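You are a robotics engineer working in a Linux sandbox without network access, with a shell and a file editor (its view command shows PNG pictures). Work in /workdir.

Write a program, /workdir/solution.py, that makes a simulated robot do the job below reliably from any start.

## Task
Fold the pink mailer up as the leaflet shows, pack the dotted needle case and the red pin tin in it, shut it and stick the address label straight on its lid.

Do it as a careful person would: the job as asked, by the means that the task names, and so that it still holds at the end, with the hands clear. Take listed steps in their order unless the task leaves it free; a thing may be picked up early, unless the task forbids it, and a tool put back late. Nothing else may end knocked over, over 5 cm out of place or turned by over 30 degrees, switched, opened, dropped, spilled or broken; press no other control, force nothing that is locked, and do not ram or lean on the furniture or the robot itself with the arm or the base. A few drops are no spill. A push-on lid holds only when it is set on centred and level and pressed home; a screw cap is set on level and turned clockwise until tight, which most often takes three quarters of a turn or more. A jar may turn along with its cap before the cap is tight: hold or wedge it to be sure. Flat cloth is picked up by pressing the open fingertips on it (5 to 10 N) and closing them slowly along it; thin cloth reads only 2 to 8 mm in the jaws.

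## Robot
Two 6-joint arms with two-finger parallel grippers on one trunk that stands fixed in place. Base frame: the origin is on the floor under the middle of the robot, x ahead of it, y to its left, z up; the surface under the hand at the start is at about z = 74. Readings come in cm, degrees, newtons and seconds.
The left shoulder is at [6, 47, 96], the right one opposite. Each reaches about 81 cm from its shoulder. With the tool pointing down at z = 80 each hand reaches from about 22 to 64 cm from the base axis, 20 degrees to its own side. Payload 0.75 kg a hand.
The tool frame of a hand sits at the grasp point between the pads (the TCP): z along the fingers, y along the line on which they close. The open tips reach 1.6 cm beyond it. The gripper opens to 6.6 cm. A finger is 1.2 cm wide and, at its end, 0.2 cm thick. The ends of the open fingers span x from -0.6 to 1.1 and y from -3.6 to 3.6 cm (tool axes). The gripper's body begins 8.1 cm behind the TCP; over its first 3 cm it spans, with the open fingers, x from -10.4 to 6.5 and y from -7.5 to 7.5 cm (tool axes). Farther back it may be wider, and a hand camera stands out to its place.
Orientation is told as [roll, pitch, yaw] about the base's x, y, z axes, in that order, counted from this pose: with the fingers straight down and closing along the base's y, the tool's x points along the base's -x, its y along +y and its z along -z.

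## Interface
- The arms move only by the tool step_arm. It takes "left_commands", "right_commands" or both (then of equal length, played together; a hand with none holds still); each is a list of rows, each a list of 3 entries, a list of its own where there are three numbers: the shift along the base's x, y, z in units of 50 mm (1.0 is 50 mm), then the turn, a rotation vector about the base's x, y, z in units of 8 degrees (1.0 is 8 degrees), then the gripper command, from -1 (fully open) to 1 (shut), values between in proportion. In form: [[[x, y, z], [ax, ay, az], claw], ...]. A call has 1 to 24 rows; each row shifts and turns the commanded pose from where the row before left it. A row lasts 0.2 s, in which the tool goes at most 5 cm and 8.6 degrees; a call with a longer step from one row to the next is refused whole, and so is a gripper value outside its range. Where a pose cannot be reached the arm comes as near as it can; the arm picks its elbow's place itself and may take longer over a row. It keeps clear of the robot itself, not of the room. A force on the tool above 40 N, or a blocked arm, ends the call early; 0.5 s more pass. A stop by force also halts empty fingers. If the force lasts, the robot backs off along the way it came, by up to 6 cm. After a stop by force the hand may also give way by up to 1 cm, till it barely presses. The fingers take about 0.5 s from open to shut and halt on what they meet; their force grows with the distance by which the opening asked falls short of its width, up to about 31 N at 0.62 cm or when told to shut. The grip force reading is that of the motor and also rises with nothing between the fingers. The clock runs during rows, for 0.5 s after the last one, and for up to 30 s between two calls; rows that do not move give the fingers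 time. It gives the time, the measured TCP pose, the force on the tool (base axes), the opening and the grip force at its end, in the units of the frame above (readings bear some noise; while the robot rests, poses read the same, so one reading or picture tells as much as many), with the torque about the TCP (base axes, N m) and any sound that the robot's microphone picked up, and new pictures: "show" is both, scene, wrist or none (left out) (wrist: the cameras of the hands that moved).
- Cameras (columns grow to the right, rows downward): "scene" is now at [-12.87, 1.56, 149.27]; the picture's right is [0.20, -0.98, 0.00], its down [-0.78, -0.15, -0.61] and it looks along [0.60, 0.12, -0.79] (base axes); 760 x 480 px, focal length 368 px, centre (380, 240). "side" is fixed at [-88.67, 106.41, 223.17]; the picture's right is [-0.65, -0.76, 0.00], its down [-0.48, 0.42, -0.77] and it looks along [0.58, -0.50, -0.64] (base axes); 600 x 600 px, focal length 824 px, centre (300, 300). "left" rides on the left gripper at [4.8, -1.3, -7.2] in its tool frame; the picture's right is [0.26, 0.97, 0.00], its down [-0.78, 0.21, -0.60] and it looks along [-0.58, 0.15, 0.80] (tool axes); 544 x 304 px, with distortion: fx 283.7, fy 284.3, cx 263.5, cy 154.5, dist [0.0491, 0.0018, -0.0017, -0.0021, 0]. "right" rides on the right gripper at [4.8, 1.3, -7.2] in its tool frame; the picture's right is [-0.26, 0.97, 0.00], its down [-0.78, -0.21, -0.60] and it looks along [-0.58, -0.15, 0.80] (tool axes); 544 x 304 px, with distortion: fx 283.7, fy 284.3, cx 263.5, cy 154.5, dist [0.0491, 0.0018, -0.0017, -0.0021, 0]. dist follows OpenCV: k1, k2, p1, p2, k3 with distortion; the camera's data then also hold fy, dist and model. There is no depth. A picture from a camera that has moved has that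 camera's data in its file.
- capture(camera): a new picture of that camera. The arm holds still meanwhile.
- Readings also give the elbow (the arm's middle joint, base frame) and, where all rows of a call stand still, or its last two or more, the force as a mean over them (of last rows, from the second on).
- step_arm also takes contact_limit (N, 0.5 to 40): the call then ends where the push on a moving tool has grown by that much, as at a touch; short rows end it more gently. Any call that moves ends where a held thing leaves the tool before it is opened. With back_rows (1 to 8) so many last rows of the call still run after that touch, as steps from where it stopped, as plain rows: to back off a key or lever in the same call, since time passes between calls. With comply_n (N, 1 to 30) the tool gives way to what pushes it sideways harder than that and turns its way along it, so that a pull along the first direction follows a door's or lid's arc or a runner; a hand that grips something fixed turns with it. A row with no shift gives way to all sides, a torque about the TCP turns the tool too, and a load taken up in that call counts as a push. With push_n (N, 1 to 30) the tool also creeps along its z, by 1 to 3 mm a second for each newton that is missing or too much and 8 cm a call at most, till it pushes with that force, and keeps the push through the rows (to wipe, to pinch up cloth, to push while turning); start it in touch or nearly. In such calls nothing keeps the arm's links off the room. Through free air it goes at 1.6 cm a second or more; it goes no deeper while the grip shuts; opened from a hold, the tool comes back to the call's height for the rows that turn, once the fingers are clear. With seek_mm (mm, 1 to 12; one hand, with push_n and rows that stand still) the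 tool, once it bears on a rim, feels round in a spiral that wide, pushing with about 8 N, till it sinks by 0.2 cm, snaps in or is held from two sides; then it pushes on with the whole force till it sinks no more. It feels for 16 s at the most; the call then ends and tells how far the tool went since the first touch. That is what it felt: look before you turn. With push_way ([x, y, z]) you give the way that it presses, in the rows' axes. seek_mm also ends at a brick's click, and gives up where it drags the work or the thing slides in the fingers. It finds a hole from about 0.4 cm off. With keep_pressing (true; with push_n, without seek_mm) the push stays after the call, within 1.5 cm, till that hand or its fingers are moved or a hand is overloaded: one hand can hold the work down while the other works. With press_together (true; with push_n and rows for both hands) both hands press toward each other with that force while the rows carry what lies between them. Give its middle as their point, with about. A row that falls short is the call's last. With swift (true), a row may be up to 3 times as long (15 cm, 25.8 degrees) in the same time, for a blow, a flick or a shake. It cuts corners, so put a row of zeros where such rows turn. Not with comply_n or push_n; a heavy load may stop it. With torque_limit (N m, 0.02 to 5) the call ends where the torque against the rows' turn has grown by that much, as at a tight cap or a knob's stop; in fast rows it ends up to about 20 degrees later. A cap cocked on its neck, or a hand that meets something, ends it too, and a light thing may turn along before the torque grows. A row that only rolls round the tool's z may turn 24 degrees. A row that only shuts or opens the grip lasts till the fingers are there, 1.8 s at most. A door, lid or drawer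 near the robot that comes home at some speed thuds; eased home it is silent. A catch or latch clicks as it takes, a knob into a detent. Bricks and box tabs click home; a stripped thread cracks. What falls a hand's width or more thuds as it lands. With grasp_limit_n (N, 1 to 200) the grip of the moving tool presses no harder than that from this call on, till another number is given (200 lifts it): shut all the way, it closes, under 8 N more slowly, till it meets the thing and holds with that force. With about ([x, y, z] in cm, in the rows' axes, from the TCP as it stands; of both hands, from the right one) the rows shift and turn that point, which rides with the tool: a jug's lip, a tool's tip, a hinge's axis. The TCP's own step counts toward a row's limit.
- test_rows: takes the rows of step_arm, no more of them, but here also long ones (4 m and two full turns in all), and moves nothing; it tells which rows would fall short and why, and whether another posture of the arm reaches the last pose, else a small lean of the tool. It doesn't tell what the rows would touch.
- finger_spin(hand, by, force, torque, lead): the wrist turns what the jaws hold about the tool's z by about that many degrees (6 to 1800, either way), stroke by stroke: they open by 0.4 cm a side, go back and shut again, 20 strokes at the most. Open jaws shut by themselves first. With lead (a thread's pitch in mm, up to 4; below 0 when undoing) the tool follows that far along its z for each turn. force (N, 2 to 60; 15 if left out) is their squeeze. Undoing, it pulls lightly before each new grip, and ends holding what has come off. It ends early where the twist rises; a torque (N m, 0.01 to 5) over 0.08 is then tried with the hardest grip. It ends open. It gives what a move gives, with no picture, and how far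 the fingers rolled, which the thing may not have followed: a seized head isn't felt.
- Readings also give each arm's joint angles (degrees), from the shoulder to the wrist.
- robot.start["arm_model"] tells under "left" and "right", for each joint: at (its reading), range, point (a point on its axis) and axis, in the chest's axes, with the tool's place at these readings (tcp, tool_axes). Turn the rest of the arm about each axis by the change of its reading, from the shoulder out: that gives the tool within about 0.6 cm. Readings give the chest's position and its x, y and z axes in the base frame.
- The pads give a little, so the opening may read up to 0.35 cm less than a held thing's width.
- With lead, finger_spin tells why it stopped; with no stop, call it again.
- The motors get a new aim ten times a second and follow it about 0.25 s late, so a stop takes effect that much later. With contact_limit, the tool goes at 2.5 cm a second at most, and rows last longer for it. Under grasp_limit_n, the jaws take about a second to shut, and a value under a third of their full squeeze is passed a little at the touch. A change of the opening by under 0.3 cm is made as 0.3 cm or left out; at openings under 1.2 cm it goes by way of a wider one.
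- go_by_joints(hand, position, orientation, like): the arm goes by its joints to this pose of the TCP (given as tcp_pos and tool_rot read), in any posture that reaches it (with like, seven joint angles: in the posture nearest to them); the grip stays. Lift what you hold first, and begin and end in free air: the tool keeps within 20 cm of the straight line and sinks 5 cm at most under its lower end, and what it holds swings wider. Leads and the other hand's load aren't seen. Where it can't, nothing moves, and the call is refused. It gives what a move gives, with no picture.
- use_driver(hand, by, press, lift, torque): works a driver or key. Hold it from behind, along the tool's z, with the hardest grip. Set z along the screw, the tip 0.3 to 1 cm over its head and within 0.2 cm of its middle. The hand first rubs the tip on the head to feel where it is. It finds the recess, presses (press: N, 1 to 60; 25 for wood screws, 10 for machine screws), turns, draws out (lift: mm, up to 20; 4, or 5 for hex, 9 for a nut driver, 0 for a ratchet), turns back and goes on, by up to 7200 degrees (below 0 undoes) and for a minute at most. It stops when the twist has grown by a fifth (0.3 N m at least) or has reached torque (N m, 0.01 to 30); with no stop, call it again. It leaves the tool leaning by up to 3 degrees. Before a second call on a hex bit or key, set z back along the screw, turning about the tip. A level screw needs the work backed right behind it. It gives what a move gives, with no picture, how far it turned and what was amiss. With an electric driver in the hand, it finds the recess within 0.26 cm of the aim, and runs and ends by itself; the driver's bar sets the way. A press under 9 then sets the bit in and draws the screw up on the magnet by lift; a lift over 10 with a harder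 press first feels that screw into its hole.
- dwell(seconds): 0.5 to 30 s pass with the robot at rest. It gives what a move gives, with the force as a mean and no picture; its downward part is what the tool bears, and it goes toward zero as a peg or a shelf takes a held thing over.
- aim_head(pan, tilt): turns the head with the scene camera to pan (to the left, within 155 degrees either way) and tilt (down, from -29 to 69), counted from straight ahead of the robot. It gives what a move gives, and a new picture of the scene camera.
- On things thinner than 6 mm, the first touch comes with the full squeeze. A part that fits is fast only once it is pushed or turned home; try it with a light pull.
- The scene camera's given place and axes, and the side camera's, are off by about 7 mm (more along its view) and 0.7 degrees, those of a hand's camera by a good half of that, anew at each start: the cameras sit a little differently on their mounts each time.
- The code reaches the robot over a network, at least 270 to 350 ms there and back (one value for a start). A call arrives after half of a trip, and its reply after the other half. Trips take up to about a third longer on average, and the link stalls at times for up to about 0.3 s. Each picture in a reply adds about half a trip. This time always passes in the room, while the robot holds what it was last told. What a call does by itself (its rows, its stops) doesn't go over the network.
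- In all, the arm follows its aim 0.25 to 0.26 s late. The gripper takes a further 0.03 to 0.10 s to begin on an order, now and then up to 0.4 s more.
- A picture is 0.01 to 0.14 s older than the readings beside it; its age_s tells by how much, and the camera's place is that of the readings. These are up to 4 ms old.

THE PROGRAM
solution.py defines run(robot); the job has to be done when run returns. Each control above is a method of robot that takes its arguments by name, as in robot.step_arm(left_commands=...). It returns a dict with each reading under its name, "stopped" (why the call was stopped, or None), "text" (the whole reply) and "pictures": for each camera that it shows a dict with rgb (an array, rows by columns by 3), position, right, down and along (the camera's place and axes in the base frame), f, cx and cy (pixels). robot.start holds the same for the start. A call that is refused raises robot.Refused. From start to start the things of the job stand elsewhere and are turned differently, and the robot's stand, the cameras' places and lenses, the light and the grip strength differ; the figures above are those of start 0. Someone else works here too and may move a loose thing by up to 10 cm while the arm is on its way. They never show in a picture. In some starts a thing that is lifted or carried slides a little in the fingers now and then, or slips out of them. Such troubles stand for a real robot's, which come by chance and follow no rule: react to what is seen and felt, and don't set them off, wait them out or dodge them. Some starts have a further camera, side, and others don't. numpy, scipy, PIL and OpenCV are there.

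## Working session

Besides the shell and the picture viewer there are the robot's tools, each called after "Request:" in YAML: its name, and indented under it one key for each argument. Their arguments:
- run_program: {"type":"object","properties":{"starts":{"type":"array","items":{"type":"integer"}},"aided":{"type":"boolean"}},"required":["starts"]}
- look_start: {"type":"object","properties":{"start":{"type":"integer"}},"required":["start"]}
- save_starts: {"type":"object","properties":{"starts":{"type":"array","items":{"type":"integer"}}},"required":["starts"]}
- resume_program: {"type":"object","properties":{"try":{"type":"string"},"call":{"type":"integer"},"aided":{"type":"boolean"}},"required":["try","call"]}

Start 0 reads:
t: 0.0
left_tcp_pos: [31.5, 16.04, 105.98]
left_tool_rot: [0.7, 0.5, -0.1]
left_force: [-0.1, 0.3, -1.0]
left_wrist_torque: [0.0, -0.01, 0.0]
left_gripper_width: 6.59
left_gripper_force: 0.1
left_joint angles: [50.5, 8.7, 0.0, 79.0, 0.0, 93.2, 50.4]
left_elbow: [12.6, 38.9, 124.8]
right_tcp_pos: [32.4, -13.93, 101.99]
right_tool_rot: [-0.8, 0.6, 0.2]
right_force: [0.1, -0.6, 0.4]
right_wrist_torque: [0.01, 0.0, -0.01]
right_gripper_width: 6.59
right_gripper_force: 0.1
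right_joint angles: [51.4, 13.4, 0.0, 80.2, 0.0, 87.5, 51.2]
right_elbow: [13.88, -36.98, 123.79]
chest position: [0.0, 0.0, 96.0]
chest axes: [[1.0, 0.0, 0.0], [0.0, 1.0, 0.0], [0.0, 0.0, 1.0]]
head pan, tilt: [11.3, 52.2]
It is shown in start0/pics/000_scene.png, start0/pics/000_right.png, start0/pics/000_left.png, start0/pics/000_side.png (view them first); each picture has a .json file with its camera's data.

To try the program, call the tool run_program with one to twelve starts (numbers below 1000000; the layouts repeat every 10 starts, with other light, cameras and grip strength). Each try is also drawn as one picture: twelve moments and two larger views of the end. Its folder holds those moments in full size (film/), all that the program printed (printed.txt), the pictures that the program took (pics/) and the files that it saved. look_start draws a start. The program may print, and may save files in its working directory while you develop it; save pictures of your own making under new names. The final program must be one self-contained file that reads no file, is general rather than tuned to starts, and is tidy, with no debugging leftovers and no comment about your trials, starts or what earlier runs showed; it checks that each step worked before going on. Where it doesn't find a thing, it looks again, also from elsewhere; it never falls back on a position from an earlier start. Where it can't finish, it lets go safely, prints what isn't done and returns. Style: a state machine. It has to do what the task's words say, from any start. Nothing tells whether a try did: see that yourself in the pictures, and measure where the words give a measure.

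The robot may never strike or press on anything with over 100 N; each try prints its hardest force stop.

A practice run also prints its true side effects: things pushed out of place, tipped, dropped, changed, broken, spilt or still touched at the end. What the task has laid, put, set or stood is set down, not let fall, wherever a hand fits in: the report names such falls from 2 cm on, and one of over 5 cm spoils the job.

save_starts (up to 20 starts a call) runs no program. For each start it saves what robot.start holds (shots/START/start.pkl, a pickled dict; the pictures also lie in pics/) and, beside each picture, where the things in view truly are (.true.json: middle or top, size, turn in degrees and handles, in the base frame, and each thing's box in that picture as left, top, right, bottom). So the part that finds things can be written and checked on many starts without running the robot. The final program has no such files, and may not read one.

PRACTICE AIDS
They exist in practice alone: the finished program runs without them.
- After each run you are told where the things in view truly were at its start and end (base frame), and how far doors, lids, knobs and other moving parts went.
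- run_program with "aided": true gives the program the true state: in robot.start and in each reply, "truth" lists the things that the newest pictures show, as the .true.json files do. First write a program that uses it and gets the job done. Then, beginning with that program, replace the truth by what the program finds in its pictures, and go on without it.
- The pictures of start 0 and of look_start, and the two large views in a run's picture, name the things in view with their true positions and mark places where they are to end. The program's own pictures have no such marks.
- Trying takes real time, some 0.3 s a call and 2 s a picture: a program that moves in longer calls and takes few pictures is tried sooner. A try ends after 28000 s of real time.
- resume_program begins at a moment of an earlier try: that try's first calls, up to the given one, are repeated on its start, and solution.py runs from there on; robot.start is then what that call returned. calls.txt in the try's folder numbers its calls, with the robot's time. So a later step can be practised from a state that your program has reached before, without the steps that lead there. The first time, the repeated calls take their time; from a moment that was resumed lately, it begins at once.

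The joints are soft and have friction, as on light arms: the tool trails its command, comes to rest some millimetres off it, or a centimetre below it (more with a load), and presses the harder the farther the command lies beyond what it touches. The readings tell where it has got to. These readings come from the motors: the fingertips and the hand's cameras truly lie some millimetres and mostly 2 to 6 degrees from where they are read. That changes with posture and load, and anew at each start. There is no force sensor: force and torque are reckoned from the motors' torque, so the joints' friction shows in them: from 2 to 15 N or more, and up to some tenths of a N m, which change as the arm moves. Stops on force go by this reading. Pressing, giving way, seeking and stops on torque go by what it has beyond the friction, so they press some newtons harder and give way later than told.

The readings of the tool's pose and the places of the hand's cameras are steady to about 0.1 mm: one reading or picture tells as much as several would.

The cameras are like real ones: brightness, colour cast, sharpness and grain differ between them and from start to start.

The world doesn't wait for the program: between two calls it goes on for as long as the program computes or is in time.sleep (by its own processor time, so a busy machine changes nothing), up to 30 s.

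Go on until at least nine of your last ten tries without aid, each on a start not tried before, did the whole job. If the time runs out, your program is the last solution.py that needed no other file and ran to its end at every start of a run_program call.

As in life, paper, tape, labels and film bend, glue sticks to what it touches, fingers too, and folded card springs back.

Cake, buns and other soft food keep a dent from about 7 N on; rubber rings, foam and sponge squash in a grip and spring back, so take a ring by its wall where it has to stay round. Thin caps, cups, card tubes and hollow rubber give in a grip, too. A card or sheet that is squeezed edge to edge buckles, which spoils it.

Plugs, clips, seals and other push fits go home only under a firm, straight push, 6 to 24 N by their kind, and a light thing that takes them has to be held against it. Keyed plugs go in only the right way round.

```bash
cd /workdir; ls -laR . | head -50; cat start0/pics/*.json; nproc; free -g; python3 -c "import sys, numpy, scipy, cv2, PIL; print(sys.version, numpy.__version__, scipy.__version__, cv2.__version__, PIL.__version__)"
```

```text
.:
total 16
drwxr-xr-x  4 agent agent 4096 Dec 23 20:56 .
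drwxr-xr-x 22 root  root  4096 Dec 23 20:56 ..
drwxr-xr-x  2 agent agent 4096 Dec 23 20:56 pics
drwxr-xr-x  3 agent agent 4096 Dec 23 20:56 start0

./pics:
total 8
drwxr-xr-x 2 agent agent 4096 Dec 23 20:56 .
drwxr-xr-x 4 agent agent 4096 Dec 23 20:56 ..

./start0:
total 12
drwxr-xr-x 3 agent agent 4096 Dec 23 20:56 .
drwxr-xr-x 4 agent agent 4096 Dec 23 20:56 ..
drwxr-xr-x 2 agent agent 4096 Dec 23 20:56 pics

./start0/pics:
total 1520
drwxr-xr-x 2 agent agent   4096 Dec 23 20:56 .
drwxr-xr-x 3 agent agent   4096 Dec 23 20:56 ..
-rw-r--r-- 1 agent agent    275 Jan  1  1970 000_left.json
-rw-r--r-- 1 agent agent 244037 Jan  1  1970 000_left.png
-rw-r--r-- 1 agent agent    277 Jan  1  1970 000_right.json
-rw-r--r-- 1 agent agent 237778 Jan  1  1970 000_right.png
-rw-r--r-- 1 agent agent    194 Jan  1  1970 000_scene.json
-rw-r--r-- 1 agent agent 558278 Jan  1  1970 000_scene.png
-rw-r--r-- 1 agent agent    199 Jan  1  1970 000_side.json
-rw-r--r-- 1 agent agent 480221 Jan  1  1970 000_side.png
{"position": [26.66, 14.68, 113.24], "right": [-0.2542, 0.9671, 0.0137], "down": [0.7818, 0.1971, 0.5916], "along": [0.5694, 0.1612, -0.8061], "f": 283.7, "cx": 263.5, "cy": 154.5, "fy": 284.3, "dist": [0.0491, 0.0018, -0.0017, -0.0021, 0], "model": "radial", "age_s": 0.032}{"position": [27.6, -12.64, 109.29], "right": [0.2523, 0.9675, -0.0164], "down": [0.7828, -0.1941, 0.5912], "along": [0.5689, -0.1619, -0.8064], "f": 283.7, "cx": 263.5, "cy": 154.5, "fy": 284.3, "dist": [0.0491, 0.0018, -0.0017, -0.0021, 0], "model": "radial", "age_s": 0.039}{"position": [-12.87, 1.56, 149.27], "right": [0.1959, -0.9806, 0.0], "down": [-0.7753, -0.1549, -0.6124], "along": [0.6005, 0.12, -0.7906], "f": 367.9, "cx": 380.0, "cy": 240.0, "age_s": 0.014}{"position": [-88.67, 106.41, 223.17], "right":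 [-0.6524, -0.7579, 0.0], "down": [-0.4842, 0.4168, -0.7693], "along": [0.5831, -0.5019, -0.6389], "f": 824.2, "cx": 300.0, "cy": 300.0, "age_s": 0.033}2
               total        used        free      shared  buff/cache   available
Mem:               3           0           3           0           0           3
Swap:              0           0           0
3.13.15 (main, Aug  5 2026, 12:25:43) [GCC 15.3.0] 2.3.5 1.16.1 4.12.0 12.3.0
```

View /workdir/start0/pics/000_scene.png

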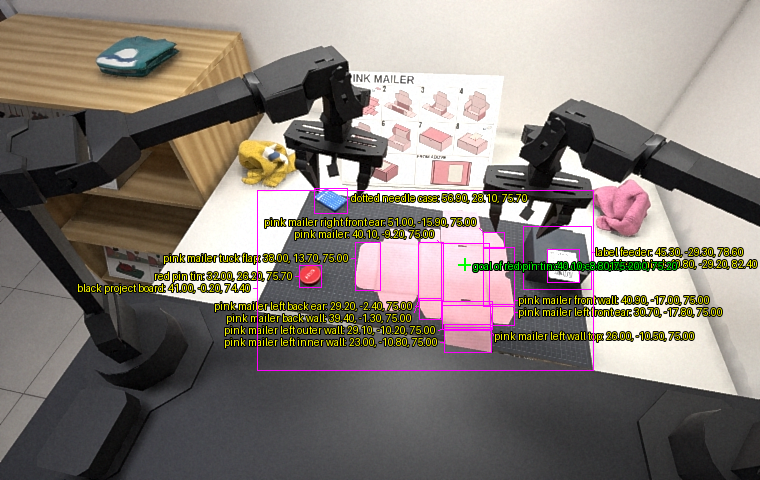

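View /workdir/start0/pics/000_right.png

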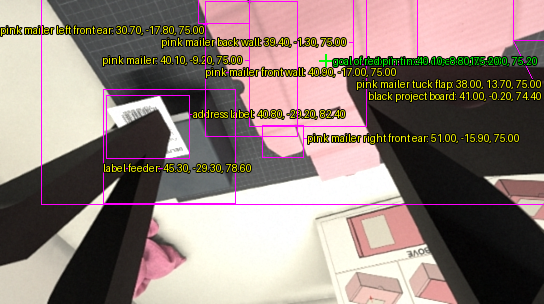

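View /workdir/start0/pics/000_left.png

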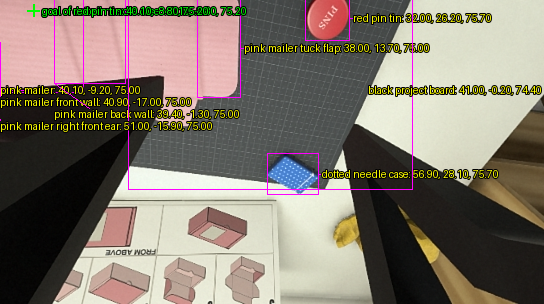

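View /workdir/start0/pics/000_side.png

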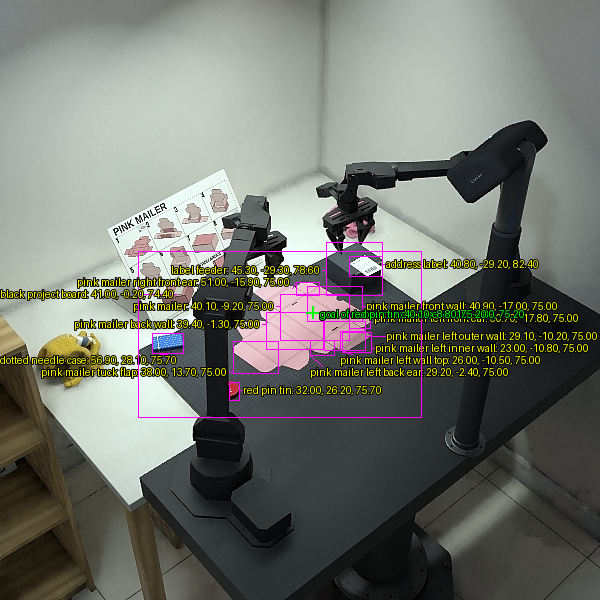

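Request:
save_starts:
  starts: [0,1,2,3,4,5,6,7,8,9,10,11,12,13,14,15,16,17,18,19]

```text
shots/0: start.pkl, pics/000_scene.true.json, pics/000_right.true.json, pics/000_left.true.json, pics/000_side.true.json
shots/1: start.pkl, pics/000_scene.true.json, pics/000_right.true.json, pics/000_left.true.json, pics/000_side.true.json
shots/2: start.pkl, pics/000_scene.true.json, pics/000_right.true.json, pics/000_left.true.json, pics/000_side.true.json
shots/3: start.pkl, pics/000_scene.true.json, pics/000_right.true.json, pics/000_left.true.json, pics/000_side.true.json
shots/4: start.pkl, pics/000_scene.true.json, pics/000_right.true.json, pics/000_left.true.json, pics/000_side.true.json
shots/5: start.pkl, pics/000_scene.true.json, pics/000_right.true.json, pics/000_left.true.json, pics/000_side.true.json
shots/6: start.pkl, pics/000_scene.true.json, pics/000_right.true.json, pics/000_left.true.json, pics/000_side.true.json
shots/7: start.pkl, pics/000_scene.true.json, pics/000_right.true.json, pics/000_left.true.json, pics/000_side.true.json
shots/8: start.pkl, pics/000_scene.true.json, pics/000_right.true.json, pics/000_left.true.json, pics/000_side.true.json
shots/9: start.pkl, pics/000_scene.true.json, pics/000_right.true.json, pics/000_left.true.json, pics/000_side.true.json
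shots/10: start.pkl, pics/000_scene.true.json, pics/000_right.true.json, pics/000_left.true.json, pics/000_side.true.json
shots/11: start.pkl, pics/000_scene.true.json, pics/000_right.true.json, pics/000_left.true.json, pics/000_side.true.json
shots/12: start.pkl, pics/000_scene.true.json, pics/000_right.true.json, pics/000_left.true.json, pics/000_side.true.json
shots/13: start.pkl, pics/000_scene.true.json, pics/000_right.true.json, pics/000_left.true.json, pics/000_side.true.json
shots/14: start.pkl, pics/000_scene.true.json, pics/000_right.true.json, pics/000_left.true.json, pics/000_side.true.json
shots/15: start.pkl, pics/000_scene.true.json, pics/000_right.true.json, pics/000_left.true.json, pics/000_side.true.json
shots/16: start.pkl, pics/000_scene.true.json, pics/000_right.true.json, pics/000_left.true.json, pics/000_side.true.json
shots/17: start.pkl, pics/000_scene.true.json, pics/000_right.true.json, pics/000_left.true.json, pics/000_side.true.json
shots/18: start.pkl, pics/000_scene.true.json, pics/000_right.true.json, pics/000_left.true.json, pics/000_side.true.json
shots/19: start.pkl, pics/000_scene.true.json, pics/000_right.true.json, pics/000_left.true.json, pics/000_side.true.json
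```

```bash
cd /workdir; ls shots/0 shots/0/pics; cat shots/0/pics/000_scene.true.json; echo; python3 -c "
import pickle
d=pickle.load(open('shots/0/start.pkl','rb'))
for k,v in d.items():
    if k=='pictures':
        for c,p in v.items(): print(c,{a:(b if a!='rgb' else b.shape) for a,b in p.items()})
    else: print(k,repr(v))
"
```

```text
shots/0:
pics
start.pkl

shots/0/pics:
000_left.json
000_left.png
000_left.true.json
000_right.json
000_right.png
000_right.true.json
000_scene.json
000_scene.png
000_scene.true.json
000_side.json
000_side.png
000_side.true.json
{"time_s": 0.0, "things": [{"name": "pink mailer", "centre": [40.1, -9.2, 75.0], "size": [16.6, 10.3, 0.3], "yaw": 5.0, "tilt": 0, "foot_top_z": [74.9, 75.2], "box": [441, 243, 489, 305]}, {"name": "dotted needle case", "centre": [56.9, 28.1, 75.7], "size": [8.0, 5.2, 1.6], "yaw": 62.0, "tilt": 0, "foot_top_z": [74.9, 76.5], "box": [314, 188, 347, 213]}, {"name": "pink mailer inside", "top": [40.1, -8.8, 75.2], "size": [12.2, 7.6], "yaw": 5.0}, {"name": "red pin tin", "centre": [32.0, 26.2, 75.7], "size": [5.0, 5.0, 1.6], "yaw": -23.0, "tilt": 0, "foot_top_z": [74.9, 76.5], "box": [299, 265, 321, 287]}, {"name": "address label", "centre": [40.8, -29.2, 82.4], "size": [6.0, 7.5, 0.0], "yaw": -91.0, "tilt": 0, "foot_top_z": [82.4, 82.5], "box": [547, 249, 579, 282]}, {"name": "pink mailer left front ear", "centre": [30.7, -17.8, 75.0], "handles": [[28.9, -17.6, 75.0]], "moves": "turns", "axis": [-0.09, 1.0, 0.0], "pivot": [32.9, -17.9, 75.0], "now": -0.0, "shut_open": [90.0, 0.0], "box": [490, 304, 514, 325]}, {"name": "pink mailer left outer wall", "centre": [29.1, -10.2, 75.0], "moves": "turns", "axis": [-0.09, 1.0, 0.0], "pivot": [31.8, -9.9, 75.0], "now": -0.0, "shut_open": [90.0, 0.0], "box": [442, 301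, 492, 329]}, {"name": "pink mailer left wall top", "centre": [26.0, -10.5, 75.0], "moves": "turns", "axis": [-0.09, 1.0, 0.0], "pivot": [26.4, -10.5, 75.0], "now": -0.0, "shut_open": [90.0, 0.0], "box": [444, 324, 490, 330]}, {"name": "pink mailer front wall", "centre": [40.9, -17.0, 75.0], "moves": "turns", "axis": [-1.0, -0.09, 0.0], "pivot": [40.6, -14.3, 75.0], "now": 0.0, "shut_open": [90.0, 0.0], "box": [483, 247, 514, 306]}, {"name": "pink mailer left inner wall", "centre": [23.0, -10.8, 75.0], "handles": [[21.1, -11.0, 75.0]], "moves": "turns", "axis": [-0.09, 1.0, 0.0], "pivot": [25.7, -10.5, 75.0], "now": -0.0, "shut_open": [90.0, 0.0], "box": [444, 327, 491, 352]}, {"name": "pink mailer left back ear", "centre": [29.2, -2.4, 75.0], "handles": [[27.6, -2.9, 75.0]], "moves": "turns", "axis": [-0.09, 1.0, 0.0], "pivot": [31.4, -2.0, 75.0], "now": 0.0, "shut_open": [90.0, 0.0], "box": [419, 298, 441, 319]}, {"name": "pink mailer back wall", "centre": [39.4, -1.3, 75.0], "moves": "turns", "axis": [1.0, 0.09, 0.0], "pivot": [39.7, -4.0, 75.0], "now": -0.0, "shut_open": [90.0, 0.0], "box": [418, 242, 443, 300]}, {"name": "label feeder", "centre": [45.3, -29.3, 78.6], "size": [12.0, 11.8, 7.5], "yaw": -91.0, "tilt": 0, "foot_top_z": [74.9, 82.4], "box": [523, 226, 591, 289]}, {"name": "pink mailer tuck flap", "centre": [38.0, 13.7, 75.0], "handles": [[37.8, 15.3, 75.0]], "moves": "turns", "axis": [1.0, 0.09, 0.0], "pivot": [38.2, 11.3, 75.0], "now": -0.0, "shut_open": [90.0, 0.0], "box": [355, 242, 380, 290]}, {"name": "black project board", "centre": [41.0, -0.2, 74.4], "size": [72.0, 37.0, 0.9], "yaw": -91.0, "tilt": 0, "foot_top_z": [74.0, 74.9], "box": [257, 190, 593, 370]}, {"name": "pink mailer right front ear", "centre": [51.0, -15.9, 75.0], "handles": [[52.7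, -15.4, 75.0]], "moves": "turns", "axis": [0.09, -1.0, 0.0], "pivot": [48.8, -16.4, 75.0], "now": -0.0, "shut_open": [90.0, 0.0], "box": [483, 232, 504, 248]}]}
stopped None
text 't: 0.0\nleft_tcp_pos: [31.5, 16.04, 105.98]\nleft_tool_rot: [0.7, 0.5, -0.1]\nleft_force: [-0.1, 0.3, -1.0]\nleft_wrist_torque: [0.0, -0.01, 0.0]\nleft_gripper_width: 6.59\nleft_gripper_force: 0.1\nleft_joint angles: [50.5, 8.7, 0.0, 79.0, 0.0, 93.2, 50.4]\nleft_elbow: [12.6, 38.9, 124.8]\nright_tcp_pos: [32.4, -13.93, 101.99]\nright_tool_rot: [-0.8, 0.6, 0.2]\nright_force: [0.1, -0.6, 0.4]\nright_wrist_torque: [0.01, 0.0, -0.01]\nright_gripper_width: 6.59\nright_gripper_force: 0.1\nright_joint angles: [51.4, 13.4, 0.0, 80.2, 0.0, 87.5, 51.2]\nright_elbow: [13.88, -36.98, 123.79]\nchest position: [0.0, 0.0, 96.0]\nchest axes: [[1.0, 0.0, 0.0], [0.0, 1.0, 0.0], [0.0, 0.0, 1.0]]\nhead pan, tilt: [11.3, 52.2]'
t 0.0
left_tcp_pos [31.5, 16.04, 105.98]
left_tool_rot [0.7, 0.5, -0.1]
left_force [-0.1, 0.3, -1.0]
left_wrist_torque [0.0, -0.01, 0.0]
left_gripper_width 6.59
left_gripper_force 0.1
left_joint angles [50.5, 8.7, 0.0, 79.0, 0.0, 93.2, 50.4]
left_elbow [12.6, 38.9, 124.8]
right_tcp_pos [32.4, -13.93, 101.99]
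right_tool_rot [-0.8, 0.6, 0.2]
right_force [0.1, -0.6, 0.4]
right_wrist_torque [0.01, 0.0, -0.01]
right_gripper_width 6.59
right_gripper_force 0.1
right_joint angles [51.4, 13.4, 0.0, 80.2, 0.0, 87.5, 51.2]
right_elbow [13.88, -36.98, 123.79]
chest position [0.0, 0.0, 96.0]
chest axes [[1.0, 0.0, 0.0], [0.0, 1.0, 0.0], [0.0, 0.0, 1.0]]
head pan, tilt [11.3, 52.2]
scene {'position': array([-12.87,   1.56, 149.27]), 'right': array([ 0.1959, -0.9806,  0.    ]), 'down': array([-0.7753, -0.1549, -0.6124]), 'along': array([ 0.6005,  0.12  , -0.7906]), 'f': 367.9, 'cx': 380.0, 'cy': 240.0, 'age_s': 0.014, 'rgb': (480, 760, 3)}
right {'position': array([ 27.6 , -12.64, 109.29]), 'right': array([ 0.2523,  0.9675, -0.0164]), 'down': array([ 0.7828, -0.1941,  0.5912]), 'along': array([ 0.5689, -0.1619, -0.8064]), 'f': 283.7, 'cx': 263.5, 'cy': 154.5, 'fy': 284.3, 'dist': array([ 0.0491,  0.0018, -0.0017, -0.0021,  0.    ]), 'model': 'radial', 'age_s': 0.039, 'rgb': (304, 544, 3)}
left {'position': array([ 26.66,  14.68, 113.24]), 'right': array([-0.2542,  0.9671,  0.0137]), 'down': array([0.7818, 0.1971, 0.5916]), 'along': array([ 0.5694,  0.1612, -0.8061]), 'f': 283.7, 'cx': 263.5, 'cy': 154.5, 'fy': 284.3, 'dist': array([ 0.0491,  0.0018, -0.0017, -0.0021,  0.    ]), 'model': 'radial', 'age_s': 0.032, 'rgb': (304, 544, 3)}
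side {'position': array([-88.67, 106.41, 223.17]), 'right': array([-0.6524, -0.7579,  0.    ]), 'down': array([-0.4842,  0.4168, -0.7693]), 'along': array([ 0.5831, -0.5019, -0.6389]), 'f': 824.2, 'cx': 300.0, 'cy': 300.0, 'age_s': 0.033, 'rgb': (600, 600, 3)}
arm_model {'left': {'at': [50.54, 8.72, 0.0, 79.0, 0.01, 93.16, 50.36], 'range': [[-175.0, 175.0], [-104.0, 70.0], [0.0, 0.0], [2.0, 178.0], [-175.0, 175.0], [-105.0, 126.0], [-175.0, 175.0]], 'point': [[6.0, 47.0, -4.8], [6.0, 47.0, 0.0], [6.0, 47.0, 0.0], [12.63, 38.94, 28.75], [25.33, 23.51, 29.54], [31.68, 15.8, 29.94], [31.58, 15.92, 19.47]], 'axis': [[0.0, 0.0, -1.0], [0.7721, 0.6355, 0.0], [0.0, 0.0, 0.0], [0.7721, 0.6355, 0.0], [-0.635, 0.7715, -0.0397], [0.7721, 0.6355, -0.0002], [0.0099, -0.0118, 0.9999]], 'slides': [False, False, False, False, False, False, False], 'tcp': [31.49, 16.03, 9.97], 'tool_axes': [[-1.0, 0.0023, 0.0091], [0.0024, 0.9999, 0.0117], [-0.0091, 0.0118, -0.9999]]}, 'right': {'at': [51.41, 13.37, 0.0, 80.19, -0.02, 87.46, 51.18], 'range': [[-175.0, 175.0], [-104.0, 70.0], [0.0, 0.0], [2.0, 178.0], [-175.0, 175.0], [-105.0, 126.0], [-175.0, 175.0]], 'point': [[6.0, -47.0, -4.81], [6.0, -47.0, 0.0], [6.0, -47.0, 0.0], [13.94, -37.05, 27.81], [26.39, -21.45, 26.57], [32.61, -13.64, 25.95], [32.5, -13.79, 15.47]], 'axis': [[0.0, 0.0, 1.0], [-0.7817, 0.6237, 0.0], [0.0, 0.0, 0.0], [-0.7817, 0.6237, 0.0], [0.6225, 0.7802, -0.0621], [-0.7817, 0.6237, -0.0004], [-0.0108, -0.0142, -0.9998]], 'slides': [False, False, False, False, False, False, False], 'tcp': [32.41, -13.93, 5.98], 'tool_axes': [[-0.9999, -0.0032, 0.01], [-0.0033, 0.9999, -0.0141], [-0.01, -0.0142, -0.9999]]}}
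```

```bash
cd /workdir; mkdir -p tmp; python3 -c "
from PIL import Image
import os
W=Image.new('RGB',(760*2,480*3))
for k in range(2):
  W=Image.new('RGB',(760*2,480*3))
  for i in range(6):
    W.paste(Image.open(f'shots/{i+6*k}/pics/000_scene.png'),(760*(i%2),480*(i//2)))
  W.save(f'tmp/m{k}.png')
"
```

```text
(no output)
```

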